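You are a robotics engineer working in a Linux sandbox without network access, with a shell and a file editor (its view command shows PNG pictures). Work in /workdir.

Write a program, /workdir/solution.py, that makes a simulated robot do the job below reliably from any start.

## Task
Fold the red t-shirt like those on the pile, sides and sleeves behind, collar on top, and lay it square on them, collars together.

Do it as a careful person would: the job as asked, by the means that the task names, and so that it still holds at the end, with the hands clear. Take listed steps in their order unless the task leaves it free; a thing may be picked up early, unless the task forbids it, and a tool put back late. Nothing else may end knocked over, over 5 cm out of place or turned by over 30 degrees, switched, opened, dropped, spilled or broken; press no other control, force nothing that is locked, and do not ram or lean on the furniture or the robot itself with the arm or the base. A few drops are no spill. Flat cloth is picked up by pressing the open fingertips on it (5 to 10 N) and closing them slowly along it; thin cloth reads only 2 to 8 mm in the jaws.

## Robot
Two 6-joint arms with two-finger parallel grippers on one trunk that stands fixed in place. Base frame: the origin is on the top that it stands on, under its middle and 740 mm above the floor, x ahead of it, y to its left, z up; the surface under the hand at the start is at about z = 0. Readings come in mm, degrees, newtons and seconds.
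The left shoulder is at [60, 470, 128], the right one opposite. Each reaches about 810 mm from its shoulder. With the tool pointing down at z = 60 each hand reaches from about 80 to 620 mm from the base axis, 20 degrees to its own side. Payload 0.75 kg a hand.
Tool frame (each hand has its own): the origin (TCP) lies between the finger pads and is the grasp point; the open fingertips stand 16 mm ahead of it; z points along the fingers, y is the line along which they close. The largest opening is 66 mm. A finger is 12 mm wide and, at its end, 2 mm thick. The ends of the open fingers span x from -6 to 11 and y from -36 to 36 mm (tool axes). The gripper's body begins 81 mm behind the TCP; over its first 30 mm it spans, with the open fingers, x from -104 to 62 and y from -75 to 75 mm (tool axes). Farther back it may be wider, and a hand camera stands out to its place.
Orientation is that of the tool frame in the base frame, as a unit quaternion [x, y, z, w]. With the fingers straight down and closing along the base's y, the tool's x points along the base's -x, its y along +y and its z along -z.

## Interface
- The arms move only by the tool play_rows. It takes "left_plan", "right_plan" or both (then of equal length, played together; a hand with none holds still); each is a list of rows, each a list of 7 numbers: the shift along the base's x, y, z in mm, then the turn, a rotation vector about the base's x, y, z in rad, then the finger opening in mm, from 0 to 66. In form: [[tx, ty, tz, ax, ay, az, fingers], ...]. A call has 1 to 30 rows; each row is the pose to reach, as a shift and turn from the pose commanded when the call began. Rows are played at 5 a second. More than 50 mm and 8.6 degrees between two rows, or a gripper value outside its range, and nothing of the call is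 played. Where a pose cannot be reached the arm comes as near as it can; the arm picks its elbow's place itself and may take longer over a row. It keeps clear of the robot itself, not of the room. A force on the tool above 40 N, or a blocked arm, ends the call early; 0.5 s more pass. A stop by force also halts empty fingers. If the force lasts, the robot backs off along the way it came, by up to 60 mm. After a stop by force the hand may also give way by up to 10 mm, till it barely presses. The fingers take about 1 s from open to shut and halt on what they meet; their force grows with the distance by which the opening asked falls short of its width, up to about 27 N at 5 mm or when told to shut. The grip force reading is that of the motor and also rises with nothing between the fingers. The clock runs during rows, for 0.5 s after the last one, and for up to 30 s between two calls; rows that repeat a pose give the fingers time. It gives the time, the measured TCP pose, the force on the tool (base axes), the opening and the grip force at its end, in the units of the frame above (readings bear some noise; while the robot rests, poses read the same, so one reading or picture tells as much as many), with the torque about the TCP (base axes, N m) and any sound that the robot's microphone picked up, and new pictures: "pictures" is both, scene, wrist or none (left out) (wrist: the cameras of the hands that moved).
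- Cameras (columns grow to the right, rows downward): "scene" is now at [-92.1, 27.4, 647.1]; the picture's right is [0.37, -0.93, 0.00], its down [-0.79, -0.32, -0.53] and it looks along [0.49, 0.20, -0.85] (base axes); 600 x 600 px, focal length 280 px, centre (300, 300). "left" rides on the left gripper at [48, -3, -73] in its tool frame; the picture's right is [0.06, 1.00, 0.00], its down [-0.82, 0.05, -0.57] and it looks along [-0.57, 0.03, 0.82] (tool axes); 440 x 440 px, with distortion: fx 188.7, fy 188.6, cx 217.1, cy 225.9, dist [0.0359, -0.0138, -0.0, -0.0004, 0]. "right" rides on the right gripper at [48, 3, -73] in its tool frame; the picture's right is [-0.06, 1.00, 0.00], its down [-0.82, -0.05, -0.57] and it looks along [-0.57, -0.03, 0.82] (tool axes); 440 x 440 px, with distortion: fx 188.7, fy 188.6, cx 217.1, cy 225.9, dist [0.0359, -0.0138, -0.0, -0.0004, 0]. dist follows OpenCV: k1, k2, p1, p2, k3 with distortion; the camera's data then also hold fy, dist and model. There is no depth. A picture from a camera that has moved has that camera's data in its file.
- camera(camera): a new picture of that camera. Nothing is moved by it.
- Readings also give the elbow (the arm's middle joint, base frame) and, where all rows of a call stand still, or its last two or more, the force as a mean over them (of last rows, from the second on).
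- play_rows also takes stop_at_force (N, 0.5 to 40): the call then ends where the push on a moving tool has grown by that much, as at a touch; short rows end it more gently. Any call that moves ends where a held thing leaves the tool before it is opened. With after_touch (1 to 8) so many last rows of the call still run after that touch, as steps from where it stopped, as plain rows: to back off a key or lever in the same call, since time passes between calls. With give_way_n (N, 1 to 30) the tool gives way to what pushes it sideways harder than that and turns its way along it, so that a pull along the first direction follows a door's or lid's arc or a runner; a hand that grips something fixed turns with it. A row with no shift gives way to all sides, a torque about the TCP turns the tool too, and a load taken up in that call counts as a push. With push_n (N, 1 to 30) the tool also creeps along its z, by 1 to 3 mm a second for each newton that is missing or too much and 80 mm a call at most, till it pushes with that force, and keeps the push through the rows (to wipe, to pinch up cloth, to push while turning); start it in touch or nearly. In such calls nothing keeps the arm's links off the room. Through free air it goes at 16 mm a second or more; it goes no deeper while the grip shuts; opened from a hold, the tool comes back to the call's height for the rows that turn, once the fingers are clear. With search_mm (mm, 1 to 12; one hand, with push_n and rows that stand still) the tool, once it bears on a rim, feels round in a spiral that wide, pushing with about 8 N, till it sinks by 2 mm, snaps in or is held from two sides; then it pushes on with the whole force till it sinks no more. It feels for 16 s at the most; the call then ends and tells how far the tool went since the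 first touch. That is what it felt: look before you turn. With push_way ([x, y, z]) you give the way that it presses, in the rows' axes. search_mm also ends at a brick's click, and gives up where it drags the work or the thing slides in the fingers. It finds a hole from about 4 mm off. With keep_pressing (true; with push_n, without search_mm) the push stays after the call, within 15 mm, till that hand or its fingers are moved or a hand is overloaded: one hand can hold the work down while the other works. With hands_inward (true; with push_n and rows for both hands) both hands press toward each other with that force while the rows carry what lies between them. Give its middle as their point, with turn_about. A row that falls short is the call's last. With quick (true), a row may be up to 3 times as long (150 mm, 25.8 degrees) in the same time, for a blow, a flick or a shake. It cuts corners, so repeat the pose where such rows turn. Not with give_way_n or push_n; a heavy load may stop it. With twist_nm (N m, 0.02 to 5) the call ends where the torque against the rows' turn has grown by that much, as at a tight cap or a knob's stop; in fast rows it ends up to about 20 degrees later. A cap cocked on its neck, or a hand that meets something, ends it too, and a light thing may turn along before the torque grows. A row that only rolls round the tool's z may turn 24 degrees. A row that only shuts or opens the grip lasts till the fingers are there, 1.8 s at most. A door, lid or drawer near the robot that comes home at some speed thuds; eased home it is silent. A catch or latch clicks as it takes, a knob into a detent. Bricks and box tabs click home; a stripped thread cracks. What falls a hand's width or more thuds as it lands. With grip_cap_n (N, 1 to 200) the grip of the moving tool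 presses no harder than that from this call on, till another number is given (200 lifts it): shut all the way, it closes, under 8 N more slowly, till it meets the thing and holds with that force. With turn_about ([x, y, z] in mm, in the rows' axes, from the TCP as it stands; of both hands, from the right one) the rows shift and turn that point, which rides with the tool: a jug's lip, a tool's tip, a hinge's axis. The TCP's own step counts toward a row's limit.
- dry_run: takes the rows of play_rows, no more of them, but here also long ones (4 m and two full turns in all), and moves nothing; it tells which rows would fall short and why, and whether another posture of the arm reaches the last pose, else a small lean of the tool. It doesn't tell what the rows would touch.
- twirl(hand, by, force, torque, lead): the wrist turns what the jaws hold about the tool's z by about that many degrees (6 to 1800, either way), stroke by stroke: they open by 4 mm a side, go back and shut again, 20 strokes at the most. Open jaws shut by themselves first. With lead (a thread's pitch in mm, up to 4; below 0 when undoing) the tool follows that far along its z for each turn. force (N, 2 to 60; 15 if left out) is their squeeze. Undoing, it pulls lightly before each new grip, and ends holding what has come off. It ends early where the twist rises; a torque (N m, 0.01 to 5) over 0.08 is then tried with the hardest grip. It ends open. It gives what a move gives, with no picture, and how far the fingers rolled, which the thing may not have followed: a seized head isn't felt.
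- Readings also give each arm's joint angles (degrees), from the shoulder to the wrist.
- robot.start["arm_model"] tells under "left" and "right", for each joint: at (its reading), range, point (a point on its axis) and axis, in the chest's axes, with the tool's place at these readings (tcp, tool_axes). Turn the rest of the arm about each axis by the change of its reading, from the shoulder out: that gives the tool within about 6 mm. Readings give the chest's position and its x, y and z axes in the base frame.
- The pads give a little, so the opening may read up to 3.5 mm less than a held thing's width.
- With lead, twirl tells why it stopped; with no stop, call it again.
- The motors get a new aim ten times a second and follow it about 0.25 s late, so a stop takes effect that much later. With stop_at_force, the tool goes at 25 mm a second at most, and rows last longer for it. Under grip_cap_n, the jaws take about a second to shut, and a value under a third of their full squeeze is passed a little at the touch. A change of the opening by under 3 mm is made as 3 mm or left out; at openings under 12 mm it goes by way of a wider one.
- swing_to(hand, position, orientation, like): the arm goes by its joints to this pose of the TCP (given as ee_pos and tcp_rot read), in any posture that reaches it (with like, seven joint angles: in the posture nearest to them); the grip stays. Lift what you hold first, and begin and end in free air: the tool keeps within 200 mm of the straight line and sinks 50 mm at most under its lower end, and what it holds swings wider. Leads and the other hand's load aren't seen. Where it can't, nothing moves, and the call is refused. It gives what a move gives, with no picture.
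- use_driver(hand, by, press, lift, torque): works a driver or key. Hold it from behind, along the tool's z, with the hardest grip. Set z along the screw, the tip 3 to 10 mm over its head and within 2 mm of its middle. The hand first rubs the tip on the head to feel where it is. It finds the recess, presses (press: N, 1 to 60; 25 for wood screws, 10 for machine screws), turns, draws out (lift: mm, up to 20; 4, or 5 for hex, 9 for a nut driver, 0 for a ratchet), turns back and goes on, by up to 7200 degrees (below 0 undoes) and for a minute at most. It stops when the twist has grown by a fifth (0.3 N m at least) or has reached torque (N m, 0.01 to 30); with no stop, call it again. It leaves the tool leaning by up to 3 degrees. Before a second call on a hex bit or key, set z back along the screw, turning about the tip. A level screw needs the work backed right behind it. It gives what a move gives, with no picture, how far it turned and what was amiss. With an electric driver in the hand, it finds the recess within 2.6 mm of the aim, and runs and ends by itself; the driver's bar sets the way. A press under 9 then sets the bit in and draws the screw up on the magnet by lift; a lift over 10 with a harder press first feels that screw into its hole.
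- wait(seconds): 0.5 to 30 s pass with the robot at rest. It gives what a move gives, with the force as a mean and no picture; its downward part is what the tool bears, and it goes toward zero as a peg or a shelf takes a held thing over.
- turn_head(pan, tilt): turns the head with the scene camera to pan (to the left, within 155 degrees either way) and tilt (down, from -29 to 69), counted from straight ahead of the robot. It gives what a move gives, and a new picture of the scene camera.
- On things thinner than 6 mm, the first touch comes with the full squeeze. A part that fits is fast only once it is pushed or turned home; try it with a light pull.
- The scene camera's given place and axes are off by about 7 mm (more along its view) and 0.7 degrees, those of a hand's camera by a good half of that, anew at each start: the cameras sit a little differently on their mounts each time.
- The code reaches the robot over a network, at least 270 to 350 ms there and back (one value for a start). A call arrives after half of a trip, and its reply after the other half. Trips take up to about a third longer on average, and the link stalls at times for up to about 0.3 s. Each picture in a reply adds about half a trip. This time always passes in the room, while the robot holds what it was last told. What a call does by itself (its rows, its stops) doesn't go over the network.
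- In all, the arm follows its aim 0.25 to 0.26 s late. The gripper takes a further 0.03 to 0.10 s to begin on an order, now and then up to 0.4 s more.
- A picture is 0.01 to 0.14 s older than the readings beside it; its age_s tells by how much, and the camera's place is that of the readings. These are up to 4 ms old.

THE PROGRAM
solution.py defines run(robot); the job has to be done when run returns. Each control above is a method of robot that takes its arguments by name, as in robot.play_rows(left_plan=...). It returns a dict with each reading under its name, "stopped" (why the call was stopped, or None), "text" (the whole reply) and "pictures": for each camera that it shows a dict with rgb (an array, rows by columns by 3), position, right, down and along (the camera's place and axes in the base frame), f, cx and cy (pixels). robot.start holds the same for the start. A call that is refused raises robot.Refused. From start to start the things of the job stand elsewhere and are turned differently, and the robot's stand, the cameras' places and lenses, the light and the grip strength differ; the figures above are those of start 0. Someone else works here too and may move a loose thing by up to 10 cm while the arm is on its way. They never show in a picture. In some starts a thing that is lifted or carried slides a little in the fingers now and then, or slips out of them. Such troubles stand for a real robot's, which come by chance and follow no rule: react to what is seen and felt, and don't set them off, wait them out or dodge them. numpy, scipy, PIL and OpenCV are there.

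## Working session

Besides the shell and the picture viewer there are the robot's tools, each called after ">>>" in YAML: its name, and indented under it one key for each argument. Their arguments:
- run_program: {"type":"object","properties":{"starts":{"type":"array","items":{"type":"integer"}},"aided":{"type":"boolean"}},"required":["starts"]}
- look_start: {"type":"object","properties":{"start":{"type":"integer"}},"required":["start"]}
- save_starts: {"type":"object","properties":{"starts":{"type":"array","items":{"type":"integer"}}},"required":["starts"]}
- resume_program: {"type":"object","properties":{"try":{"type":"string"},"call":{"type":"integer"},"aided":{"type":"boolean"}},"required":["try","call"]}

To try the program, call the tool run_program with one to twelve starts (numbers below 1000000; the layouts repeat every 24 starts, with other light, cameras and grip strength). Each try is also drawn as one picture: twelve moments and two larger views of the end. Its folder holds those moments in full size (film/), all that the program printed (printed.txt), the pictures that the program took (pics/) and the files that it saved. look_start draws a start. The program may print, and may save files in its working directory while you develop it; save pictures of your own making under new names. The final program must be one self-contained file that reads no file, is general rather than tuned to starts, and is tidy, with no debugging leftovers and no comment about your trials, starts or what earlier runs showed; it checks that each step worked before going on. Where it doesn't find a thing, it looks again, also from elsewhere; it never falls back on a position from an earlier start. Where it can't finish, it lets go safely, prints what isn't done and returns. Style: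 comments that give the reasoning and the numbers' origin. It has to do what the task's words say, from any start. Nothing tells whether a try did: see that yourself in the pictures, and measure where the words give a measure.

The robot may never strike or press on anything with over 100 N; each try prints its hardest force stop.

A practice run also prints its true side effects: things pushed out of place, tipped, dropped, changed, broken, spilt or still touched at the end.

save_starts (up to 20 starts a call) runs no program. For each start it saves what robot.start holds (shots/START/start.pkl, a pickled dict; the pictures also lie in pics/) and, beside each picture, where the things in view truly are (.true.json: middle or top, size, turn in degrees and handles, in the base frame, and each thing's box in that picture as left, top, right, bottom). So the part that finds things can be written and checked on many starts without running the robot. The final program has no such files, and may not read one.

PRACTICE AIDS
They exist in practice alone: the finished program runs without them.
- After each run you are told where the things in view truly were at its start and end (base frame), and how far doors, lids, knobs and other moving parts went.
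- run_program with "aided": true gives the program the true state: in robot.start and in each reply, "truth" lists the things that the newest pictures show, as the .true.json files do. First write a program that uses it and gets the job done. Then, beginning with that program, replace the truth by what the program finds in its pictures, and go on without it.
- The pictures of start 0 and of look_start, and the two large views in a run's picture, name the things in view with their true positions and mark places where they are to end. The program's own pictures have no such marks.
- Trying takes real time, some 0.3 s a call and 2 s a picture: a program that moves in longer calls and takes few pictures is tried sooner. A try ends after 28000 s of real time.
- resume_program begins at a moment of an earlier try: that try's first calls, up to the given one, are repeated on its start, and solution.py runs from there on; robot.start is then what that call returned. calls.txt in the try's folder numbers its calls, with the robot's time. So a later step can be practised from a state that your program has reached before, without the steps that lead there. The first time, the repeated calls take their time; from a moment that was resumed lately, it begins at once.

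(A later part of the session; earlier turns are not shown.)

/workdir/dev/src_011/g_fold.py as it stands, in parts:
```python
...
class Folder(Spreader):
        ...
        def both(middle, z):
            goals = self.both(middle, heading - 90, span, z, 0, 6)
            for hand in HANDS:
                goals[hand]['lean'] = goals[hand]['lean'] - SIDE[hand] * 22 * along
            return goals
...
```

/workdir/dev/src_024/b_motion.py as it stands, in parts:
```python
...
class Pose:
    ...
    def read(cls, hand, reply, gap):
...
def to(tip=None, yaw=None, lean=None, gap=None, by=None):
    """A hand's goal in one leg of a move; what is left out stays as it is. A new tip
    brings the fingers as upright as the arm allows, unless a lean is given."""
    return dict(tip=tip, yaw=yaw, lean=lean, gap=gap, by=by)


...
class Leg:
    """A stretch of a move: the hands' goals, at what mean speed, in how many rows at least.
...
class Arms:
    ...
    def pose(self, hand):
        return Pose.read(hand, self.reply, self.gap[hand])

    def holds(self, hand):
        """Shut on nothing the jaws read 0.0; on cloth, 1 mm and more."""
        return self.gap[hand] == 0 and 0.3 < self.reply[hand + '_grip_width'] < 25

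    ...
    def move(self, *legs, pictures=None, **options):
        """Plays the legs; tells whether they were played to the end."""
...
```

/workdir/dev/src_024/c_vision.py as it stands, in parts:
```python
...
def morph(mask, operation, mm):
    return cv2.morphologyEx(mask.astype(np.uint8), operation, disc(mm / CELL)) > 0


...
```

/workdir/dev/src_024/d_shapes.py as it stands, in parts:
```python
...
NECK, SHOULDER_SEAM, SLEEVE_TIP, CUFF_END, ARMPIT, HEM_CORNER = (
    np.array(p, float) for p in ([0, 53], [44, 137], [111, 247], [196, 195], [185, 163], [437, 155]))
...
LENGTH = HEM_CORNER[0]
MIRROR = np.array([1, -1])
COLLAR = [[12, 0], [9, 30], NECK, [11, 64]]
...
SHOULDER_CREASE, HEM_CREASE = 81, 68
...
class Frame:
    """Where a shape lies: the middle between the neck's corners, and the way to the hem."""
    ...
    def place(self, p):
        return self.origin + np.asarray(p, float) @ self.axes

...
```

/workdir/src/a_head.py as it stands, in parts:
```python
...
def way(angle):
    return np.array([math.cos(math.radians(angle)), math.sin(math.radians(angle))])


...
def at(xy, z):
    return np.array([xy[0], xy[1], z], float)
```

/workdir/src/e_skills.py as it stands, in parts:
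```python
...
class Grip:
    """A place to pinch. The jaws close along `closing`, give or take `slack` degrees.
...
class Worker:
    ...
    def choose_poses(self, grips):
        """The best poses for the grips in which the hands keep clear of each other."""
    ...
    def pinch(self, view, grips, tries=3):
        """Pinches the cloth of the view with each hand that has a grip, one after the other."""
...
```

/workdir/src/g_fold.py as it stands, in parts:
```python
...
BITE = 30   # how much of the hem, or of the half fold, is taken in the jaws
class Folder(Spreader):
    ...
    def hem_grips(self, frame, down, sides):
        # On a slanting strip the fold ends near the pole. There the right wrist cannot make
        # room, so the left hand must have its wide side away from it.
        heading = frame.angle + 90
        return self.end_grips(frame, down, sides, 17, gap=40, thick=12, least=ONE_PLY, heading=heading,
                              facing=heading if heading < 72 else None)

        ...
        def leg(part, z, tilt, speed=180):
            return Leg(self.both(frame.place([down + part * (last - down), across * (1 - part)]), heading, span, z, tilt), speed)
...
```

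```bash
cd /workdir && sed -n 1000,1424p solution.py
```

```text
        for tries_left in (3, 2, 1, 0):
            self.trail()
            view, held = self.look(), self.place_of(LEFT)[:2]
            length, tips = far_tips(view, held)
            if not tries_left or not change_over and length > FULL_TRAIL:
                return self.take_first(view, RIGHT, tips)
            self.let_go(LEFT)
            self.stand_back()
            view = self.look()
            self.take_first(view, LEFT, far_tips(view, held)[1])
            change_over = False

    def hang(self, middle, span, heading=90, height=400):
        """Lifts the line between the hands and brings it there."""
        here, first = self.line()
        slack = min(span, self.span()) - 10
        self.carry(Leg(self.both(here, first, slack, [max(self.place_of(h)[2] + 40, 150) for h in HANDS]), 200),
                   Leg(self.both((2 * here + middle) / 3, (2 * first + heading) / 3, slack, 330), 280, taut=True),
                   Leg(self.both(middle, heading, span, height), 220, taut=True), Leg(rows=2))

    def lay_away(self, span):
        """Lays the hanging shirt down away from the robot, so that its lowest part lies near."""
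        y = np.clip(self.pile.place(FOLDED)[:, 1].max() + 215, 135, 200)
        near = 190 + max(0, y - 160)
        far = min(near + 275, self.table.far - 65)
        self.hang(np.array([near, y]), span)
        self.carry(Leg(self.both([near, y], 90, span, 345), 150), Leg(self.both([far - 25, y], 90, span, 120), 250),
                   Leg(self.both([far, y], 90, span, 80), 150), pictures='scene')

    def lay_toward(self, span):
        """Lays it down toward the robot. The right hand stays well above the pile."""
        far = min(self.table.far - 60, 530)
        near = np.clip(self.table.far - 390, 130, 210)
        y = beside_left_foot(near) - span / 2
        self.hang(np.array([far - 30, y]), span)
        self.carry(Leg(self.both([far, y], 90, span, 350), 150), Leg(self.both([near + 30, y], 90, span, [80, 115]), 250),
                   Leg(self.both([near, y], 90, span, [40, 85]), 150), pictures='scene')

    def free_sleeve(self, view):
        """The tip of a sleeve that has hung down between the hands, or None, and whether that is
        sure. It lies nearest the robot. A cuff is 100 mm wide; the hem's corners have longer sides."""
        error, side, top = find_top(view, (1, -1))
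        if error < SURE_FIT:
            return sleeve_tip(top, side), True
        free = [c for c in corners(view) if min(dist(c.point, self.place_of(h)) for h in HANDS) > 120]
        lowest = min(free, key=lambda c: c.point[0], default=None)
        return lowest if lowest and min(lowest.sides) < 118 else None, False

    def open_hem(self):
        """Lays the shirt out till it has hung by both sleeves; then its hem lies open. Else the
        nearer hand changes over to the free sleeve. Gives no hem if the shirt is tangled."""
        span = self.span() + 35
        for tries_left in (3, 2, 1, 0):
            self.lay_away(min(span, SLEEVE_SPAN))
            view = self.look()
            hem = find_hem(view)
            if hem:
                return view, hem
            tip, sure = self.free_sleeve(view)
            if not (tip and tries_left):
                break
            hand = min(HANDS, key=lambda h: dist(self.place_of(h), tip.point))
            if not self.pinch_poses(hand, Grip.on(tip, hand)):
                break
            self.let_go(hand)
            self.take_first(view, hand, [tip])
            span = SLEEVE_SPAN if sure else self.span() + 45
        return view, None

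    def open_top(self):
        """Held by a sleeve and the hem's other end, the shirt lays its free shoulder out flat.
        A twisted sleeve keeps the collar folded, so the left wrist tries other turns."""
        twist = self.twist[LEFT]
        for span, turn in ((SLEEVE_SPAN - 10, 0), (SLEEVE_SPAN, 120), (SLEEVE_SPAN, -120)):
            self.twist[LEFT] = twist + turn
            self.lay_toward(span)
            view = self.look()
            error, _, top = find_top(view, [1])
            if error < SURE_FIT or error < 4.5 and shows_print(view, top):
                return view, top
        raise Setback('the collar did not come to lie open')

    def take_crease(self, view, hand, spot, axis, skew=0):
        """Moves the hand's hold to an end of the crease; axis runs from hem to collar."""
        self.let_go(hand)
        inward = axis + 180 * (hand == LEFT)
        spot = spot - self.crease_error[hand] * way(axis + 90)
        self.pinch(view, {hand: Grip(spot, axis + 90 + skew, axis, inward, width=65, least=TWO_PLIES)})

    def spread(self):
        """From any heap to a hold by both ends of one side's crease, pinched from the chest's side."""
        change_over, tangles = self.take_any_corner(), 0
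        for _ in range(5):
            self.take_two_tips(change_over)
            view, hem = self.open_hem()
            # A tangle falls out when the shirt hangs from one hand; if not, then from another corner.
            tangles += not hem
            change_over = not hem and tangles % 2 == 0
            if not hem:
                self.let_go(RIGHT)
                self.park(RIGHT)
                continue
            self.take_crease(view, RIGHT, hem.place([LENGTH - HEM_HOLD[0], HEM_HOLD[1]]), hem.angle)
            view, top = self.open_top()
            if shows_print(view, top):
                # The jaws follow the shoulder's slope, so that both tips are well on the cloth.
                return self.take_crease(view, LEFT, top.place(SHOULDER_HOLD * MIRROR), top.angle + 180, skew=-12)
            # With the other sleeve in the left hand it will come out the other way up.
            self.let_go(LEFT, RIGHT)
            self.stand_back()
            self.take_first(self.look(), LEFT, [sleeve_tip(top, 1)])
        raise Setback('the shirt did not open')


# ---------------------------------------------------------------- folding

MARKS = np.array([70, 150, 230, 310, 390])   # where the width is measured, down from the neck
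CREASES = np.interp(MARKS, [28, LENGTH], [SHOULDER_CREASE, HEM_CREASE])
FIRST_CREASE = np.interp(MARKS, [28, LENGTH], [SHOULDER_CREASE - DRIFT, HEM_CREASE])
ON_PILE = PILE_HEIGHT + 18   # the height of the folded shirt's edge there
PILE_EDGES = np.array([[-2, -93], [219, 93]])   # the outermost cloth of a shirt that lies square on the pile
BITE = 30   # how much of the hem, or of the half fold, is taken in the jaws


class Folder(Spreader):
    def see(self, shape, guess, height, max_error, what):
        """Finds a shape at or near its expected frame; someone may have moved the shirt."""
        view = self.look(height)
        if not view.cloth.any():
            raise Setback('the shirt is out of sight')
        view.cloth = blobs(view.cloth)[0]
        matcher = Matcher(view.cloth, view.known, shape)
        moved = GRID[view.cloth].mean(0) - GRID[paint(guess.place(shape))].mean(0)
        guesses = [guess] + [Frame(guess.origin + moved, guess.angle + turn) for turn in (-12, 0, 12)]
        frame = min((matcher.polish(matcher.polish(f)) for f in guesses), key=matcher.cost)
        if matcher.cost(frame) > max_error:
            raise Setback(what + ' did not come out right')
        return view, frame

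    def best_place(self, shape, hold, angles, wish, usable=lambda frame: True):
        """The frame in which a shape keeps clear of pile, pole, wall and the left arm's foot,
        with room for the left hand at its hold; wish gives the further cost of places."""
        from_pile = -depth_inside(paint(self.pile.place(FOLDED)))
        shape = resample(shape, 30)
        holds = square_grid(240, 8) + [200, 260]
        short = lambda need, have: np.maximum(0, need - have.reshape(len(holds), -1).min(1))
        best = []
        for angle in angles:
            turned = Frame([0, 0], angle)
            place = lambda p: holds[:, None] + turned.place(np.reshape(p, (-1, 2)) - hold)
            points = place(shape)
            cost = (4 * short(45, sample(from_pile, points)) + 3 * short(80, norms(points))
                    + 3 * short(130, norms(points - SHOULDER[LEFT][:2])) + 4 * short(200, norms(holds - SHOULDER[LEFT][:2]))
                    + 2 * short(55, self.table.far - points[..., 0]) + 0.15 * short(110, self.table.far - points[..., 0])
                    + 4 * short(30, points[..., 0] - self.table.near) + wish(place, angle))
            best.append((cost.min(), Frame(holds[np.argmin(cost)] - turned.place(hold), angle)))
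        frames = [frame for _, frame in sorted(best, key=lambda pair: pair[0])]
        return next(filter(usable, frames), frames[0])

    def lay_first_side(self):
        """Held by the ends of its crease, the first side hangs folded; drawn down toward the
        robot, the shirt comes to lie on its chest with that side on top."""
        span = dist(HEM_HOLD, SHOULDER_HOLD) + 18   # the soft arms need so much more to draw it taut
        frame = self.best_place(ONE_SIDE_IN, SHOULDER_HOLD, range(-112, -79, 4), lambda place, angle: (
            0.15 * norms(place([220, 0])[:, 0] - [280, 180]) + 0.3 * abs(angle + 92)))
        holds, outward = frame.place([SHOULDER_HOLD, HEM_HOLD]), frame.axes[1]
        # How high each hand is when the sleeve, or the hem's corner, meets the table.
        landing = np.array([SLEEVE_TIP[1] - SHOULDER_HOLD[1] - 22, HEM_CORNER[1] - HEM_HOLD[1]])

        def line(z):
            # The hands go back faster than they sink, which draws the cloth flat; a near wall cuts that short.
            ends = holds + (15 + 1.12 * (min(z, landing[0]) - 12)) * outward
            ends[:, 0] = np.minimum(ends[:, 0], self.table.far - 42 - 0.5 * np.maximum(0, landing - z))
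            return ends.mean(0), azimuth(ends[0] - ends[1])
        leg = lambda z, tilt, speed: Leg(self.both(*line(z), span, z, tilt), speed, taut=True)
        middle, heading = line(landing[0])
        self.hang(middle - 20 * outward, span, heading, landing[0] + 75)
        self.carry(leg(landing[0] + 45, 0, 80), leg(landing[0], 0, 120), leg(landing[1], 8, 200), leg(150, 18, 220), leg(70, 30, 220))
        self.carry(leg(22, 30, 120), leg(12, 30, 60))
        self.let_go(LEFT, RIGHT)
        return frame

    def see_first_side(self, guess):
        view, frame = self.see(OPEN_SIDE, guess, 3, 5.8, 'the first side')
        # The shoulder spreads when the shirt is turned over, so there it had better be narrow than wide.
        too_narrow = extent(view.cloth, frame, 1, MARKS)[:, 0] + FIRST_CREASE
        if too_narrow[:2].min() < -17 or np.abs(too_narrow).max() > 29:
            # A tilted hand gathers more cloth on one side, and will do so again.
            for hand, error in zip(HANDS, too_narrow[[0, -1]]):
                self.crease_error[hand] = np.clip(self.crease_error[hand] + error / 2, -10, 10)
            raise Setback('the first side is folded askew')
        return view, frame

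    def fold_second_side(self, view, frame):
        """Turns the far side over by its sleeve and its hem."""
        holds = {RIGHT: [419, 139], LEFT: [118, 226]}
        self.pinch(view, {h: Grip(frame.place(p), frame.angle + 90, 90, frame.angle - 90, slack=50) for h, p in holds.items()})
        outward = frame.axes[1]
        # The pinches draw the shirt 13 mm their way, and the sleeve's bend rolls in further.
        creases = {LEFT: SHOULDER_CREASE + DRIFT + 28, RIGHT: HEM_CREASE + 2}
        legs = []
        for part in (0.15, 0.35, 0.5, 0.65, 0.85, 1):
            goals = {}
            for hand, (down, out) in holds.items():
                pose = self.arms.pose(hand)
                gathered = 6 + 14 * abs(way(pose.yaw + 90) @ outward)
                arm = out - creases[hand] - gathered
                across = creases[hand] + arm * math.cos(math.pi * part) + gathered * (1 - part) ** 2
                z = 0.8 * arm * math.sin(math.pi * part) + (18 if hand == RIGHT else 28) * min(1, 2 * part)
                goals[hand] = to(self.aim(hand, frame.place([down, across]), z), lean=(1 - part) * pose.lean + part * 35 * outward)
            legs.append(Leg(goals, 160))
        self.carry(*legs[:-1])
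        self.carry(legs[-1])
        self.let_go(LEFT, RIGHT)
        return Frame(frame.origin + 13 * outward, frame.angle)

    def see_strip(self, guess):
        view, frame = self.see(STRIP, guess, 8, 6.5, 'the second side')
        too_wide = np.diff(extent(view.cloth, frame, 1, MARKS))[:, 0] - 2 * CREASES
        if too_wide[:3].max() > 26 or too_wide.max() > 36 or too_wide[:3].min() < -28:
            raise Setback('the sides are not folded to the width of the pile')
        return view, frame

    def end_grips(self, frame, down, sides, inset, **how):
        """Grips near both corners of the far end, with the inner fingertips at `down`."""
        return {hand: Grip(frame.place([down + how['gap'] / 2, side - SIDE[hand] * inset]), frame.angle, frame.angle + 90,
                           frame.angle + 180 + 45 * SIDE[hand], slack=12, width=55, **how)
                for hand, side in zip(HANDS, sides[::-1])}

    def hem_grips(self, frame, down, sides):
        # On a slanting strip the fold ends near the pole. There the right wrist cannot make
        # room, so the left hand must have its wide side away from it.
        heading = frame.angle + 90
        return self.end_grips(frame, down, sides, 17, gap=40, thick=12, least=ONE_PLY, heading=heading,
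                              facing=heading if heading < 72 else None)

    def hem_in_reach(self, frame, spare):
        return all(self.choose_poses(self.hem_grips(Frame(frame.origin + off, frame.angle), LENGTH - BITE, [-HEM_CREASE, HEM_CREASE]))
                   for off in ([spare, 0], [0, spare], [0, -spare]))

    def turn_strip(self, view, frame):
        """Both hands reach both ends of the strip only if it points ahead. Two fingertips press
        on it and slide it round, the hem away from the robot, drawing it a little taut."""
        spots = {LEFT: np.array([95, 15]), RIGHT: np.array([350, -35])}
        reach = lambda place, points: norms(place(points) - SHOULDER[RIGHT][:2]).max(1)
        goal = self.best_place(STRIP, [44, 57], range(-36, 1, 4), lambda place, angle: (
            0.5 * np.maximum(600, reach(place, [[44, -57], [427, -57]])) + 0.3 * abs(angle)
            + 2 * np.maximum(0, place([[427, -57], [427, 57]])[..., 0].max(1) - self.table.far + 104)
            + 0.3 * np.maximum(0, 70 - place([0, 0])[:, 0, 0])), lambda frame: self.hem_in_reach(frame, 10))
        frames = [frame]
        for part in (1 / 3, 2 / 3):
            middle = (1 - part) * frame.place([220, 0]) + part * goal.place([220, 0])
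            frames.append(self.best_place(STRIP, spots[LEFT], [frame.angle + part * (goal.angle - frame.angle)],
                                          lambda place, angle: 0.5 * norms(place([220, 0])[:, 0] - middle)))
        frames.append(goal)
        goals = lambda k, z: {h: to(self.aim(h, frames[k].place(spots[h] - [SIDE[h] * 2.5 * k, 0]), z[h]),
                                    frames[k].angle + 90 * (h == RIGHT), gap=0) for h in HANDS}
        self.approach({h: self.arms.goal_pose(self.arms.pose(h), g) for h, g in goals(0, {LEFT: 50, RIGHT: 40}).items()})
        press = dict(push_n=5, push_way=[0, 0, -1])
        for hand in HANDS:
            self.arms.move(Leg({hand: goals(0, {LEFT: 28, RIGHT: 20})[hand]}, 50), Leg(rows=7), **press)
        z = {h: self.place_of(h)[2] for h in HANDS}
        self.arms.move(*(Leg(goals(k, z), 110, rows=3, taut=True) for k in range(1, len(frames))), **press)
        self.arms.move(Leg({h: to(by=[0, 0, 60]) for h in HANDS}, 150))
        return goal

    def far_end(self, view, frame):
        """How far down the inner fingertips go to pinch the far end, and where its sides are."""
        sides = extent(view.cloth, frame, 1, [extent(view.cloth, frame, 0, [0])[0, 1] - 45])[0]
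        return extent(view.cloth, frame, 0, sides + [21, -21])[:, 1].mean() - BITE, sides

    def fold_in_half(self, view, frame):
        """Lays the hem on the shoulders, which makes the shirt as long as those on the pile."""
        heading = frame.angle + 90
        down, sides = self.far_end(view, frame)
        self.pinch(view, self.hem_grips(frame, down, sides))
        span, across, last = self.span() + 4, sides.mean(), 35 + BITE

        def leg(part, z, tilt, speed=180):
            return Leg(self.both(frame.place([down + part * (last - down), across * (1 - part)]), heading, span, z, tilt), speed)
        self.carry(leg(0.04, 50, 0, 120), leg(0.2, 125, 4), leg(0.45, 165, 14), leg(0.7, 145, 24), leg(0.88, 90, 30))
        self.carry(leg(0.97, 48, 33, 120), leg(1, 26, 33, 60))
        self.let_go(LEFT, RIGHT)
        return Frame(frame.place([10, 0]), frame.angle)

    def see_package(self, guess):
        return self.see(FOLDED, guess, 15, 7, 'the half fold')

    def put_on_pile(self, view, frame):
        """Lifted by its fold and laid down toward the robot, the shirt turns over. If it lands
        off the pile's middle, it is lifted again before the hands let go."""
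        ends = extent(view.cloth, frame, 0, [-53, 53]).mean(0)
        edges = extent(view.cloth, frame, 1, [60, 110, 160])
        down, sides = self.far_end(view, frame)
        target = self.pile
        heading = lambda: wrap(target.angle + 180) + 90
        # A flap that the jaws miss would sag and open the side. So they go well onto the upper half,
        # and their far tips go lower by the 8 mm of the pressed shirt, to scoop up all plies.
        self.pinch(view, self.end_grips(frame, down, sides, 19, gap=44, thick=24, least=ALL_PLIES,
                                        heading=heading(), scoop=11), tries=2)
        span, across, hang = self.span() + 4, sides.mean(), down - ends[0]
        # The collar lands a little too far and is drawn flat, till the middles match.
        last = down - ends.mean() + FOLDED_LENGTH / 2 + 9
        first = last - hang - 6
        here = lambda back, z: Leg(self.both(frame.place([down - back, across]), frame.angle + 90, span, z), 150)

        def over(part, z, tilt, speed, **how):
            middle = target.place([first + part * (last - first), edges.mean() - across])
            return Leg(self.both(middle, heading(), span, PILE_HEIGHT + z, tilt), speed, **how)
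        arc = [(0, hang + 35, 0, 60), (0, hang + 5, 0, 60), (0.3, 0.82 * hang, 10, 110), (0.62, 0.56 * hang, 25, 130),
               (0.85, 0.34 * hang, 35, 130), (0.96, 38, 35, 100), (1, 18, 35, 60)]
        self.carry(here(15, 70), here(90, hang + 20), here(90, hang + 105), over(0, hang + 65, 0, 150, taut=True, ease=True),
                   over(*arc[0]), pictures='scene')
        pile = self.pile_now(3.5)
        if dist(pile.origin, self.pile.origin) > 20:   # someone has moved it meanwhile
            target = self.arms.room.pile = pile
        for tries_left in (2, 1, 0):
            self.carry(over(*arc[0], taut=True), *(over(*point) for point in arc[1:-2]))
            self.carry(*(over(*point) for point in arc[-2:]), pictures='scene')
            miss = self.landing_miss(np.ptp(ends), np.ptp(edges[0]))
            if not tries_left or np.abs(miss).max() < 11:
                break
            self.carry(*(over(*point) for point in arc[-2::-1]))
            # The hanging end misses three times as far sideways as the hands do.
            collar, fold = target.place([-miss, [FOLDED_LENGTH - miss[0], -miss[1] / 3]])
            target = Frame(collar, azimuth(fold - collar))
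        self.let_go(LEFT, RIGHT)

    def landing_miss(self, length, width):
        """How far down and across the collar's end has landed from where it centres the shirt on the
        pile. The left arm may hide the left edge; turned over, the shirt is longer and wider."""
        view = self.look(ON_PILE)
        points = self.pile.local(GRID[morph(view.cloth, cv2.MORPH_OPEN, 6)])
        if not len(points):
            return np.zeros(2)
        top = points[:, 0].min()
        across = points[points[:, 0] < top + 70, 1]
        middle = across.max() - max(np.ptp(across), width + 12) / 2
        # The shoulders slope, so that end had better lie a little far than short.
        miss = np.array([top + (length + 14) / 2 + 3, middle]) - PILE_EDGES.mean(0)
        return np.clip(miss, -30, 30)

    def check_on_pile(self, spare):
        """Measures the shirt against the pile as it was seen before. The task allows 25 mm for size
        and edges and 15 mm for what sticks out; spare is kept back for the doubt in the measure."""
        view, frame = self.see(FOLDED, self.pile, ON_PILE, 7.5, 'the shirt on the pile')
        edge = self.pile.local(outline(view.cloth))
        top = edge[:, 0].min()
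        off = np.array([edge.min(0), edge.max(0)]) - PILE_EDGES
        # What sticks out leaves a hollow beside it, about three quarters as deep.
        hull = cv2.convexHull(edge.astype(np.float32))
        hollow = max(cv2.pointPolygonTest(hull, tuple(map(float, p)), True) for p in edge[edge[:, 0] > top + 25])
        shoulders = edge[edge[:, 0] < top + 70, 1]
        middle = (shoulders.min() + shoulders.max()) / 2
        matcher = Matcher(view.cloth, view.known, both_sides(COLLAR))
        collar = min((matcher.polish(Frame(self.pile.place([top, middle + aside]), self.pile.angle + turn))
                      for aside in (-24, -8, 8, 24) for turn in (-6, 6)), key=matcher.cost)
        aside = self.pile.local(collar.place(COLLAR[0]))[1] - middle
        faults = {
            'the shirt does not lie square on the pile': np.abs(off).max() > 25 - spare,
            'the shirt is not the size of the others': np.abs(off[1] - off[0]).max() > 25 - spare / 2,
            'something sticks out of the folded shirt': hollow > 12 - spare / 2,
            # The pile may have been moved meanwhile. Its side alone shows as a band of up to 15 mm.
            'the shirt does not cover the pile': (morph(view.blue, cv2.MORPH_OPEN, 15 + 25) & morph(view.cloth, cv2.MORPH_DILATE, 30)).any(),
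            'the chest is not on top': not shows_print(view, frame),
            'the collar does not lie open in the middle': matcher.cost(collar) > 2.5 or abs(aside) > 25 - 0.7 * spare}
        print(f'On the pile: edges off by {np.abs(off).max():.0f} mm, size by {np.abs(off[1] - off[0]).max():.0f} mm, '
              f'collar by {abs(aside):.0f} mm; sides straight within {hollow:.0f} mm.')
        if any(faults.values()):
            raise Setback(', and '.join(fault for fault, found in faults.items() if found))

    def step(self, see, act, frame):
        """Looks whether the last step worked, and does the next; again if it spoilt nothing."""
        for tries_left in (2, 1, 0):
            view, frame = see(frame)
            try:
                frame = act(view, frame)
                self.stand_back()
                return frame
            except Setback:
                if not tries_left:
                    raise
                self.put_down()

    def fold(self):
        self.spread()
        frame = self.lay_first_side()
        self.stand_back()
        frame = self.step(self.see_first_side, self.fold_second_side, frame)
        for _ in range(2):
            frame = self.step(self.see_strip, self.turn_strip, frame)
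            if self.hem_in_reach(self.see_strip(frame)[1], 0):
                break
        frame = self.step(self.see_strip, self.fold_in_half, frame)
        self.step(self.see_package, self.put_on_pile, frame)


# ---------------------------------------------------------------- the job

MAX_ATTEMPTS = 20
PATIENCE = 1300   # s; no attempt begins later, and a whole one takes some 190 s


def run(robot):
    job = Folder(robot)
    clock = lambda: job.arms.reply['time_s']
    try:
        job.survey()
    except (Setback, robot.Refused) as why:
        print(f'Not done: the shirt is left as it lay ({why}).')
        return
    for _ in range(MAX_ATTEMPTS):
        try:
            job.fold()
            # The head camera measures to about 7 mm. While there is time to fold anew, that counts against the shirt.
            job.check_on_pile(spare=np.interp(clock(), [500, 1100], [7, 0]))
        except (Setback, robot.Refused) as why:
            print(f'After {clock():.0f} s: {why}.')
            job.put_down()
            if clock() > PATIENCE:
                break
        else:
            print(f'Done after {clock():.0f} s: the shirt lies folded on the pile.')
            return
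    print('Not done: the shirt does not lie neatly folded on the pile.')
```

```bash
cd /workdir && awk 'length>125 {print FILENAME": "FNR": "length}' src/[a-g]_*.py src/z_run.py; cat tools/final.py; cat tools/build.sh; cat src/z_run.py
```

```text
src/b_motion.py: 255: 129
src/d_shapes.py: 19: 129
src/e_skills.py: 124: 134
src/e_skills.py: 141: 128
src/e_skills.py: 174: 208
src/e_skills.py: 197: 217
src/e_skills.py: 202: 128
src/e_skills.py: 213: 126
src/f_spread.py: 29: 144
src/f_spread.py: 37: 140
src/f_spread.py: 61: 126
src/g_fold.py: 24: 236
src/g_fold.py: 70: 134
src/g_fold.py: 90: 127
src/g_fold.py: 103: 131
src/g_fold.py: 132: 134
src/g_fold.py: 175: 129
src/g_fold.py: 179: 167
src/g_fold.py: 228: 126
src/g_fold.py: 244: 133
src/g_fold.py: 264: 227
src/g_fold.py: 272: 141
# builds the clean solution.py from src
import re,glob,ast
s=''.join(open(f).read() for f in sorted(glob.glob('/workdir/src/[a-x]_*.py'))+['/workdir/src/z_run.py'])
DEBUG=('log','state','snap','snap_raw','snap_pinch','snap_wrist','log_truth')
def only_debug(line):
    try: body=ast.parse(line.strip()).body
    except SyntaxError: return False
    if len(body)==1 and isinstance(body[0],ast.If): body=body[0].body
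    return bool(body) and all(isinstance(b,ast.Expr) and isinstance(b.value,ast.Call) and getattr(b.value.func,'id','') in DEBUG for b in body)
s='\n'.join(l for l in s.split('\n') if not only_debug(l))
s=re.sub(r"V\('\w+', (\[[^\]]*\]|[-\d.]+)\)",r'\1',s)
s=re.sub(r'\n+(# -{20})',r'\n\n\n\1',s)
assert not re.search(r'\b(%s|V|log_extent)\('%'|'.join(DEBUG),s)
open('/workdir/solution.py','w').write(s); compile(s,'solution.py','exec'); print(len(s.split('\n')),'lines, longest',max(map(len,s.split('\n'))))
#!/bin/bash
cd /workdir; cat src/[a-y]_*.py src/${1:-z_exp.py} > solution.py; python3 -m py_compile solution.py && echo built


# ---------------------------------------------------------------- the job

MAX_ATTEMPTS = 20
PATIENCE = 1300   # s; no attempt begins later, and a whole one takes some 190 s


def run(robot):
    job = Folder(robot)
    clock = lambda: job.arms.reply['time_s']
    try:
        job.survey()
    except (Setback, robot.Refused) as why:
        print(f'Not done: the shirt is left as it lay ({why}).')
        return
    for _ in range(MAX_ATTEMPTS):
        try:
            job.fold()
            # The head camera measures to about 7 mm. While there is time to fold anew, that counts against the shirt.
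            job.check_on_pile(spare=np.interp(clock(), [500, 1100], [7, 0]))
        except (Setback, robot.Refused) as why:
            print(f'After {clock():.0f} s: {why}.')
            job.put_down()
            if clock() > PATIENCE:
                break
        else:
            print(f'Done after {clock():.0f} s: the shirt lies folded on the pile.')
            return
    print('Not done: the shirt does not lie neatly folded on the pile.')
```

```bash
cd /workdir && awk 'length>125 {print FNR": "length": "$0}' solution.py; cat tools/mockall.py | head -60
```

```text
500: 129: SHIRT_TOP = np.array([(SLEEVE_TIP + 2 * CUFF_END) / 3, SLEEVE_TIP, SHOULDER_SEAM, *COLLAR[::-1], *MIRROR * np.array(COLLAR[1:])])
741: 134:                         drawback = (0.6 * abs(turn) + 0.7 * abs(about) + 0.01 * about ** 2 + 0.5 * along ** 2 + 2 * max(0, 30 - clear)
758: 128:         return {h: found[k][1] for h, found, k in zip(HANDS, options, best) if h in grips} if drawbacks[best] < np.inf else None
816: 128:         above = lambda z: Leg({hand: to(at(grip.spot + shift, grip.floor + grip.thick / 2 + z), pose.yaw, pose.lean, grip.gap)})
826: 126:         self.arms.move(Leg({h: to(by=[0, 0, gap / 2 * abs(turn.apply([0, 1, 0])[2])], gap=gap) for h, turn in turns.items()}),
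1177: 134:         self.carry(leg(landing[0] + 45, 0, 80), leg(landing[0], 0, 120), leg(landing[1], 8, 200), leg(150, 18, 220), leg(70, 30, 220))
1196: 127:         self.pinch(view, {h: Grip(frame.place(p), frame.angle + 90, 90, frame.angle - 90, slack=50) for h, p in holds.items()})
1209: 131:                 goals[hand] = to(self.aim(hand, frame.place([down, across]), z), lean=(1 - part) * pose.lean + part * 35 * outward)
1237: 134:         return all(self.choose_poses(self.hem_grips(Frame(frame.origin + off, frame.angle), LENGTH - BITE, [-HEM_CREASE, HEM_CREASE]))
1279: 129:             return Leg(self.both(frame.place([down + part * (last - down), across * (1 - part)]), heading, span, z, tilt), speed)
1363: 141:             'the shirt does not cover the pile': (morph(view.blue, cv2.MORPH_OPEN, 15 + 25) & morph(view.cloth, cv2.MORPH_DILATE, 30)).any(),
import subprocess,os,json,glob,sys
from concurrent.futures import ThreadPoolExecutor
W={13:520,20:520,2:570,4:570,9:570,12:570,16:570,0:670,3:670,11:670,17:670,21:670}
def truth_of(n):
    T={}
    for m in [k for k in map(int,os.listdir('/workdir/shots')) if k%24==n%24]:
        for g in glob.glob(f'/workdir/shots/{m}/pics/*.true.json'):
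            for t in json.load(open(g))['things']: T[t['name']]=t
    return T
def one(n):
    t=truth_of(n).get('folded blue t-shirt') or truth_of(n).get('folded green t-shirt')
    if not t:
        import re,math
        for f in sorted(glob.glob('/workdir/runs/01*_start%d/log.txt'%n)):
            m=re.search(r'pile \[\s*(\S+)\s+(\S+)\s*\] (\S+)',open(f).read())
            if m: x,y,a=map(float,m.groups()); t=dict(centre=[round(x+108*math.cos(math.radians(a))),round(y+108*math.sin(math.radians(a)))],yaw=a+90)
    if not t: return '== %d none'%n
    a=(t['yaw']+180)%180-90
    o=subprocess.run(['python3','/workdir/tools/mock.py',str(W.get(n,620)),str(t['centre'][0]),str(t['centre'][1]),str(a)],capture_output=True,text=True,env=dict(os.environ,SLOT=str(n),OMP_NUM_THREADS='1'))
    L=[l[:170] for l in o.stdout.split('\n') if any(k in l for k in ('!!','leans','no poses','SETBACK in'))or 'SETBACK' in l and 'chest' not in l]
    return '== %d %s %s %s\n'%(n,W.get(n,620),t['centre'][:2],a)+'\n'.join(L)+o.stderr[-400:]
for r in ThreadPoolExecutor(2).map(one,[int(a) for a in sys.argv[1:]] or range(24)): print(r,flush=True)
```

```bash
cd /workdir && python3 - <<'E'
import re
def sub(f,a,b):
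    p='src/'+f; s=open(p).read(); assert s.count(a)==1,(f,a,s.count(a)); open(p,'w').write(s.replace(a,b))
sub('d_shapes.py',"SLEEVE_TIP, SHOULDER_SEAM, *COLLAR[::-1], *MIRROR * np.array(COLLAR[1:])])","SLEEVE_TIP, SHOULDER_SEAM,\n                      *COLLAR[::-1], *MIRROR * np.array(COLLAR[1:])])")
sub('e_skills.py',"""0.5 * along ** 2 + 2 * max(0, 30 - clear)
                                    + 0.05 * rolls[0] + 0.15 * rolls[1] + 0.5 * max(0, rolls[1] - 115)
                                    - 10 * grip.facing @ way(yaw))""","""0.5 * along ** 2
                                    + 2 * max(0, 30 - clear) - 10 * grip.facing @ way(yaw)
                                    + 0.05 * rolls[0] + 0.15 * rolls[1] + 0.5 * max(0, rolls[1] - 115))""")
sub('e_skills.py',"""        return {h: found[k][1] for h, found, k in zip(HANDS, options, best) if h in grips} if drawbacks[best] < np.inf else None""",
"""        if drawbacks[best] == np.inf:
            return None
        return {h: found[k][1] for h, found, k in zip(HANDS, options, best) if h in grips}""")
sub('e_skills.py',"""        above = lambda z: Leg({hand: to(at(grip.spot + shift, grip.floor + grip.thick / 2 + z), pose.yaw, pose.lean, grip.gap)})""",
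"""        inside = at(grip.spot + shift, grip.floor + grip.thick / 2)
        above = lambda z: Leg({hand: to(inside + [0, 0, z], pose.yaw, pose.lean, grip.gap)})""")
sub('e_skills.py',"""        self.arms.move(Leg({h: to(by=[0, 0, gap / 2 * abs(turn.apply([0, 1, 0])[2])], gap=gap) for h, turn in turns.items()}),
""","""        rise = lambda turn: [0, 0, gap / 2 * abs(turn.apply([0, 1, 0])[2])]
        self.arms.move(Leg({h: to(by=rise(turn), gap=gap) for h, turn in turns.items()}),
""")
sub('g_fold.py',"leg(landing[1], 8, 200), leg(150, 18, 220), leg(70, 30, 220))","leg(landing[1], 8, 200),\n                   leg(150, 18, 220), leg(70, 30, 220))")
sub('g_fold.py',"""        self.pinch(view, {h: Grip(frame.place(p), frame.angle + 90, 90, frame.angle - 90, slack=50) for h, p in holds.items()})""",
"""        self.pinch(view, {h: Grip(frame.place(p), frame.angle + 90, 90, frame.angle - 90, slack=50)
                          for h, p in holds.items()})""")
sub('g_fold.py',"z), lean=(1 - part) * pose.lean + part * 35 * outward)","z),\n                                 lean=(1 - part) * pose.lean + part * 35 * outward)")
E
grep -n "hem_in_reach(self" -A3 src/g_fold.py; grep -n "def leg(part, z, tilt" -A2 src/g_fold.py; grep -n "does not cover" -B14 -A5 src/g_fold.py
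```

```text
134:    def hem_in_reach(self, frame, spare):
135-        return all(self.choose_poses(self.hem_grips(Frame(frame.origin + off, frame.angle), LENGTH - BITE, [-HEM_CREASE, HEM_CREASE]))
136-                   for off in ([spare, 0], [0, spare], [0, -spare]))
137-
--
304:            if self.hem_in_reach(self.see_strip(frame)[1], 0):
305-                break
306-        frame = self.step(self.see_strip, self.fold_in_half, frame)
307-        self.step(self.see_package, self.put_on_pile, frame)
177:        def leg(part, z, tilt, speed=180):
178-            return Leg(self.both(frame.place([down + part * (last - down), across * (1 - part)]), heading, span, z, tilt), speed)
179-        self.carry(leg(0.04, 50, 0, 120), leg(0.2, 125, 4), leg(0.45, 165, 14), leg(0.7, 145, 24), leg(0.88, 90, 30))
261-        shoulders = edge[edge[:, 0] < top + 70, 1]
262-        middle = (shoulders.min() + shoulders.max()) / 2
263-        matcher = Matcher(view.cloth, view.known, both_sides(COLLAR))
264-        collar = min((matcher.polish(Frame(self.pile.place([top, middle + aside]), self.pile.angle + turn))
265-                      for aside in (-24, -8, 8, 24) for turn in (-6, 6)), key=matcher.cost)
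266-        aside = self.pile.local(collar.place(COLLAR[0]))[1] - middle
267-        log('final size', np.diff(off, axis=0).ravel().round(), 'turn', round(wrap(frame.angle - self.pile.angle)), 'off', off.round().T.tolist(), 'hollow', round(hollow), 'collar', round(aside), round(matcher.cost(collar), 1))
268-        snap('final', view, self.pile.place(FOLDED), around=self.pile.place([108, 0]))
269-        snap_wrist(self)
270-        faults = {
271-            'the shirt does not lie square on the pile': np.abs(off).max() > 25 - spare,
272-            'the shirt is not the size of the others': np.abs(off[1] - off[0]).max() > 25 - spare / 2,
273-            'something sticks out of the folded shirt': hollow > 12 - spare / 2,
274-            # The pile may have been moved meanwhile. Its side alone shows as a band of up to 15 mm.
275:            'the shirt does not cover the pile': (morph(view.blue, cv2.MORPH_OPEN, 15 + 25) & morph(view.cloth, cv2.MORPH_DILATE, 30)).any(),
276-            'the chest is not on top': not shows_print(view, frame),
277-            'the collar does not lie open in the middle': matcher.cost(collar) > 2.5 or abs(aside) > 25 - 0.7 * spare}
278-        print(f'On the pile: edges off by {np.abs(off).max():.0f} mm, size by {np.abs(off[1] - off[0]).max():.0f} mm, '
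279-              f'collar by {abs(aside):.0f} mm; sides straight within {hollow:.0f} mm.')
280-        if any(faults.values()):
```

```bash
cd /workdir && python3 - <<'E'
def sub(f,a,b):
    p='src/'+f; s=open(p).read(); assert s.count(a)==1,(f,a,s.count(a)); open(p,'w').write(s.replace(a,b))
sub('g_fold.py',"""        return all(self.choose_poses(self.hem_grips(Frame(frame.origin + off, frame.angle), LENGTH - BITE, [-HEM_CREASE, HEM_CREASE]))
                   for off in ([spare, 0], [0, spare], [0, -spare]))""",
"""        frames = (Frame(frame.origin + off, frame.angle) for off in ([spare, 0], [0, spare], [0, -spare]))
        return all(self.choose_poses(self.hem_grips(f, LENGTH - BITE, [-HEM_CREASE, HEM_CREASE])) for f in frames)""")
sub('g_fold.py',"""            return Leg(self.both(frame.place([down + part * (last - down), across * (1 - part)]), heading, span, z, tilt), speed)""",
"""            middle = frame.place([down + part * (last - down), across * (1 - part)])
            return Leg(self.both(middle, heading, span, z, tilt), speed)""")
sub('g_fold.py',"""        faults = {
""","""        # The pile may have been moved meanwhile. Its side alone shows as a band of up to 15 mm.
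        uncovered = morph(view.blue, cv2.MORPH_OPEN, 15 + 25) & morph(view.cloth, cv2.MORPH_DILATE, 30)
        faults = {
""")
sub('g_fold.py',"""            # The pile may have been moved meanwhile. Its side alone shows as a band of up to 15 mm.
            'the shirt does not cover the pile': (morph(view.blue, cv2.MORPH_OPEN, 15 + 25) & morph(view.cloth, cv2.MORPH_DILATE, 30)).any(),
""","""            'the shirt does not cover the pile': uncovered.any(),
""")
E
tools/build.sh z_run.py && time python3 tools/mockall.py 0 4 13 7 2>&1 | head -60; sed -n 1,200p tools/mock.py | head -120
```

```text
built
== 0 670 [255.0, -141.0] -9.0
Traceback (most recent call last):
  File "/workdir/tools/mock.py", line 102, in <module>
    finally: print(open('log.txt').read()); print('cpu',time.time()-t0)
                   ~~~~^^^^^^^^^^^
FileNotFoundError: [Errno 2] No such file or directory: 'log.txt'

== 4 570 [79.0, -213.0] -7.0
Traceback (most recent call last):
  File "/workdir/tools/mock.py", line 102, in <module>
    finally: print(open('log.txt').read()); print('cpu',time.time()-t0)
                   ~~~~^^^^^^^^^^^
FileNotFoundError: [Errno 2] No such file or directory: 'log.txt'

== 13 520 [63, -195] -18.0
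Traceback (most recent call last):
  File "/workdir/tools/mock.py", line 102, in <module>
    finally: print(open('log.txt').read()); print('cpu',time.time()-t0)
                   ~~~~^^^^^^^^^^^
FileNotFoundError: [Errno 2] No such file or directory: 'log.txt'

== 7 620 [30, -244] 4.0
Traceback (most recent call last):
  File "/workdir/tools/mock.py", line 102, in <module>
    finally: print(open('log.txt').read()); print('cpu',time.time()-t0)
                   ~~~~^^^^^^^^^^^
FileNotFoundError: [Errno 2] No such file or directory: 'log.txt'

import sys,os,json,pickle,numpy as np,cv2,math,time
from scipy.spatial.transform import Rotation as Rot
D='/tmp/mock'+os.environ.get('SLOT',''); os.makedirs(D,exist_ok=True); os.chdir(D)
if os.path.exists('log.txt'): os.remove('log.txt')
S={}; exec(compile(open('/workdir/solution.py').read(),'/workdir/solution.py','exec'),S)
B={}; exec(open('/workdir/dev/base1.py').read(),B)
FAR=float(sys.argv[1]) if len(sys.argv)>1 else 620
PILE=[float(x) for x in sys.argv[2:5]] or [150,-180,10]
G=S['GRID']; paint=S['paint']; Frame=S['Frame']
scene=json.load(open('/workdir/runs/007_start9/pics/001_scene.json'))
def load(f):
    c=json.load(open(f+'.json')); c['rgb']=cv2.imread(f+'.png')[:,:,::-1].copy(); return c
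T9=S['Table'](S['View'](load('/workdir/runs/007_start9/pics/001_scene')))
def mask(n,dx=0,dy=0):
    m=S['View'](load(f'/workdir/runs/007_start9/pics/{n}_scene'),3,T9).cloth
    return np.roll(m,(-dx//2,-dy//2),(0,1))
ROOM=S['Room'](); ROOM.wall=FAR; ROOM.pile=Frame(np.array(PILE[:2])+108*S['way'](PILE[2]),PILE[2]+180)
class Mock:
    class Refused(Exception): pass
    def __init__(s):
        st=pickle.load(open('/workdir/shots/9/start.pkl','rb')); s.wcam={h:st['pictures'][h] for h in('left','right')}
        s.p={h:np.array(st[h+'_ee_pos']) for h in s.wcam}; s.R={h:Rot.from_quat(st[h+'_tcp_rot']) for h in s.wcam}
        s.rel={h:{k:s.R[h].inv().apply(np.array(s.wcam[h][k])-(s.p[h] if k=='position' else 0)) for k in('position','right','down','along')} for h in s.wcam}
        s.g={h:66 for h in s.wcam}; s.t=0; s.cloth=mask('001'); s.sun=None; s.start=s.reply(['scene'])
    def render(s,cam):
        tex=np.full(G.shape[:2]+(3,),200,np.uint8); tex[G[...,0]>FAR]=(150,140,120); tex[G[...,0]<FAR-750]=(160,100,100)
        tex[s.cloth]=(150,55,55)
        if s.sun is not None: tex[np.linalg.norm(G-s.sun,axis=-1)<35]=(210,180,80)
        n=600 if 'dist' not in cam or cam['dist'] is None else 440
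        u,v=np.meshgrid(np.arange(n),np.arange(n)); x=(u-cam['cx'])/cam['f']; y=(v-cam['cy'])/cam['f']
        d=np.array(cam['along'])+x[...,None]*np.array(cam['right'])+y[...,None]*np.array(cam['down']); p=np.array(cam['position'])
        def lay(tex,z,border):
            P=p+d*((z-p[2])/np.minimum(d[...,2],-1e-3))[...,None]; c=np.clip(S['to_cell'](P),-99,9999).astype(np.float32)
            return cv2.remap(tex,c[...,0],c[...,1],cv2.INTER_LINEAR,borderValue=border)
        im=lay(tex,3,(150,140,120))
        f=Frame(np.array(PILE[:2])+108*S['way'](PILE[2]),PILE[2]+180)
        if p[2]>45: im[lay(paint(f.place(S['FOLDED'])).astype(np.uint8),40,0)>0]=(60,100,180)
        if p[2]>65 and getattr(s,'top',None) is not None: im[lay(s.top.astype(np.uint8),58,0)>0]=(150,55,55)
        return dict(cam,rgb=im)
    def reply(s,pics=()):
        r=dict(time_s=s.t,stopped=None,text='',pictures={})
        for h in s.p:
            r.update({h+'_ee_pos':s.p[h].tolist(),h+'_tcp_rot':s.R[h].as_quat().tolist(),h+'_grip_width':s.g[h] or float(os.environ.get('THIN',5)),h+'_force':[0,0,0],h+'_finger_force':0})
        for n in pics:
            cam=scene if n=='scene' else dict(s.wcam[n],**{k:s.R[n].apply(v)+(s.p[n] if k=='position' else 0) for k,v in s.rel[n].items()})
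            r['pictures'][n]=s.render(cam)
        return r
    def turn_head(s,pan,tilt): s.t+=1.5; return s.reply(['scene'])
    def camera(s,camera): return s.reply([camera])
    def wait(s,seconds): s.t+=seconds; return s.reply()
    def play_rows(s,left_plan=None,right_plan=None,pictures=None,quick=False,**kw):
        plans={h:p for h,p in(('left',left_plan),('right',right_plan)) if p}
        if 'stop_at_force' in kw: plans={h:p[:2] for h,p in plans.items()}
        p0=dict(s.p);R0=dict(s.R); n=len(next(iter(plans.values()))); assert 1<=n<=30
        k=3 if quick else 1; worst={}
        def note(key,val):
            if key not in worst or val<worst[key][0]: worst[key]=(val,i,{h:s.p[h].round().tolist() for h in plans})
        for i in range(n):
            for h,pl in plans.items():
                p=p0[h]+pl[i][:3]; R=Rot.from_rotvec(pl[i][3:6])*R0[h]
                assert np.linalg.norm(p-s.p[h])<=50*k and np.degrees((R*s.R[h].inv()).magnitude())<=8.6*k,(h,i,p,s.p[h])
                s.p[h],s.R[h],s.g[h]=p,R,pl[i][6]; assert 0<=pl[i][6]<=66
                q=B['ik'](h,p,R)
                if q is None: note(h+' UNREACHABLE',-1)
                else:
                    if q[4]<12: note(h+' wrist near straight',q[4])
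                    if q[4]>122 or abs(q[5])>172 or abs(q[3])>80 or not -100<q[1]<68 or q[2]>172: note(h+' joints %s'%q.round(),-1)
            r=s.reply(); P={h:S['Pose'].read(h,r,0) for h in s.p}
            for h in plans:
                room=P[h].margins(P[h].lean[None],ROOM)[1][0]
                if room<10: note(h+' room',round(room))
            if S['hands_gap'](P)<17: note('hands',round(S['hands_gap'](P)))
        for key,v in list(worst.items())[:4]: S['log']('   !!',key,v)
        if n>=29: S['log']('   .. rows',n)
        s.t+=n/5+0.9
        return s.reply({None:[],'scene':['scene'],'wrist':list(plans),'both':['scene',*plans]}[pictures])
m=Mock(); st=S['state']; N=[0]
way=S['way']; az=S['azimuth']
if os.environ.get('FORCE'): S['FORCE']=eval(os.environ['FORCE'])
def state(job,tag,*hands):
    st(job,tag,*hands); L,R=job.place_of('left')[:2],job.place_of('right')[:2]; tag=tag.split()[0]; mid=(L+R)/2; h=az(L-R)
    if tag=='trailed': m.cloth=mask('006',-40,20)
    if tag=='away':
        m.sun=None; m.cloth=paint(Frame(mid+[170,0],180).place(S['SHIRT']))&(G[...,0]<mid[0]-10)
    if tag=='toward':
        f=Frame([0,0],-136); hold=f.place([423,96]); f=Frame(R-hold-[40,0],f.angle)
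        m.cloth=paint(f.place(S['SHIRT']))&(G[...,0]>mid[0]-10); m.sun=f.place(S['PRINT'])
    if tag=='laid':
        f=Frame(mid,h+180); f=Frame(mid,h+180-2.5); m.f=Frame(f.place([-234,80]),f.angle); m.sun=None
        m.cloth=paint(m.f.place(S['ONE_SIDE_IN']))
    if tag=='flap': m.cloth=paint(m.f.place(S['STRIP']+[0,13]))
    if tag=='slid':
        sp=np.array(S['V']('spot',[95,15])); f=Frame(L,h+180-az([350,-35]-sp)); m.f=Frame(f.place([7,0]-sp),f.angle); m.cloth=paint(m.f.place(S['STRIP']))
    if tag=='halved': m.cloth=paint(m.f.place(S['FOLDED']))
    if tag=='placed':
        m.cloth=np.zeros_like(m.cloth); m.top=paint(Frame(mid+190*way(h-90),h+90).place(S['FOLDED']))
    if 'scene' in job.arms.reply['pictures']: job.arms.reply=m.reply(['scene'])
S['state']=state
S['MAX_ATTEMPTS']=1
t0=time.time()
try: S['run'](m)
finally: print(open('log.txt').read()); print('cpu',time.time()-t0)
real	0m20.310s
user	0m36.669s
sys	0m1.478s
```

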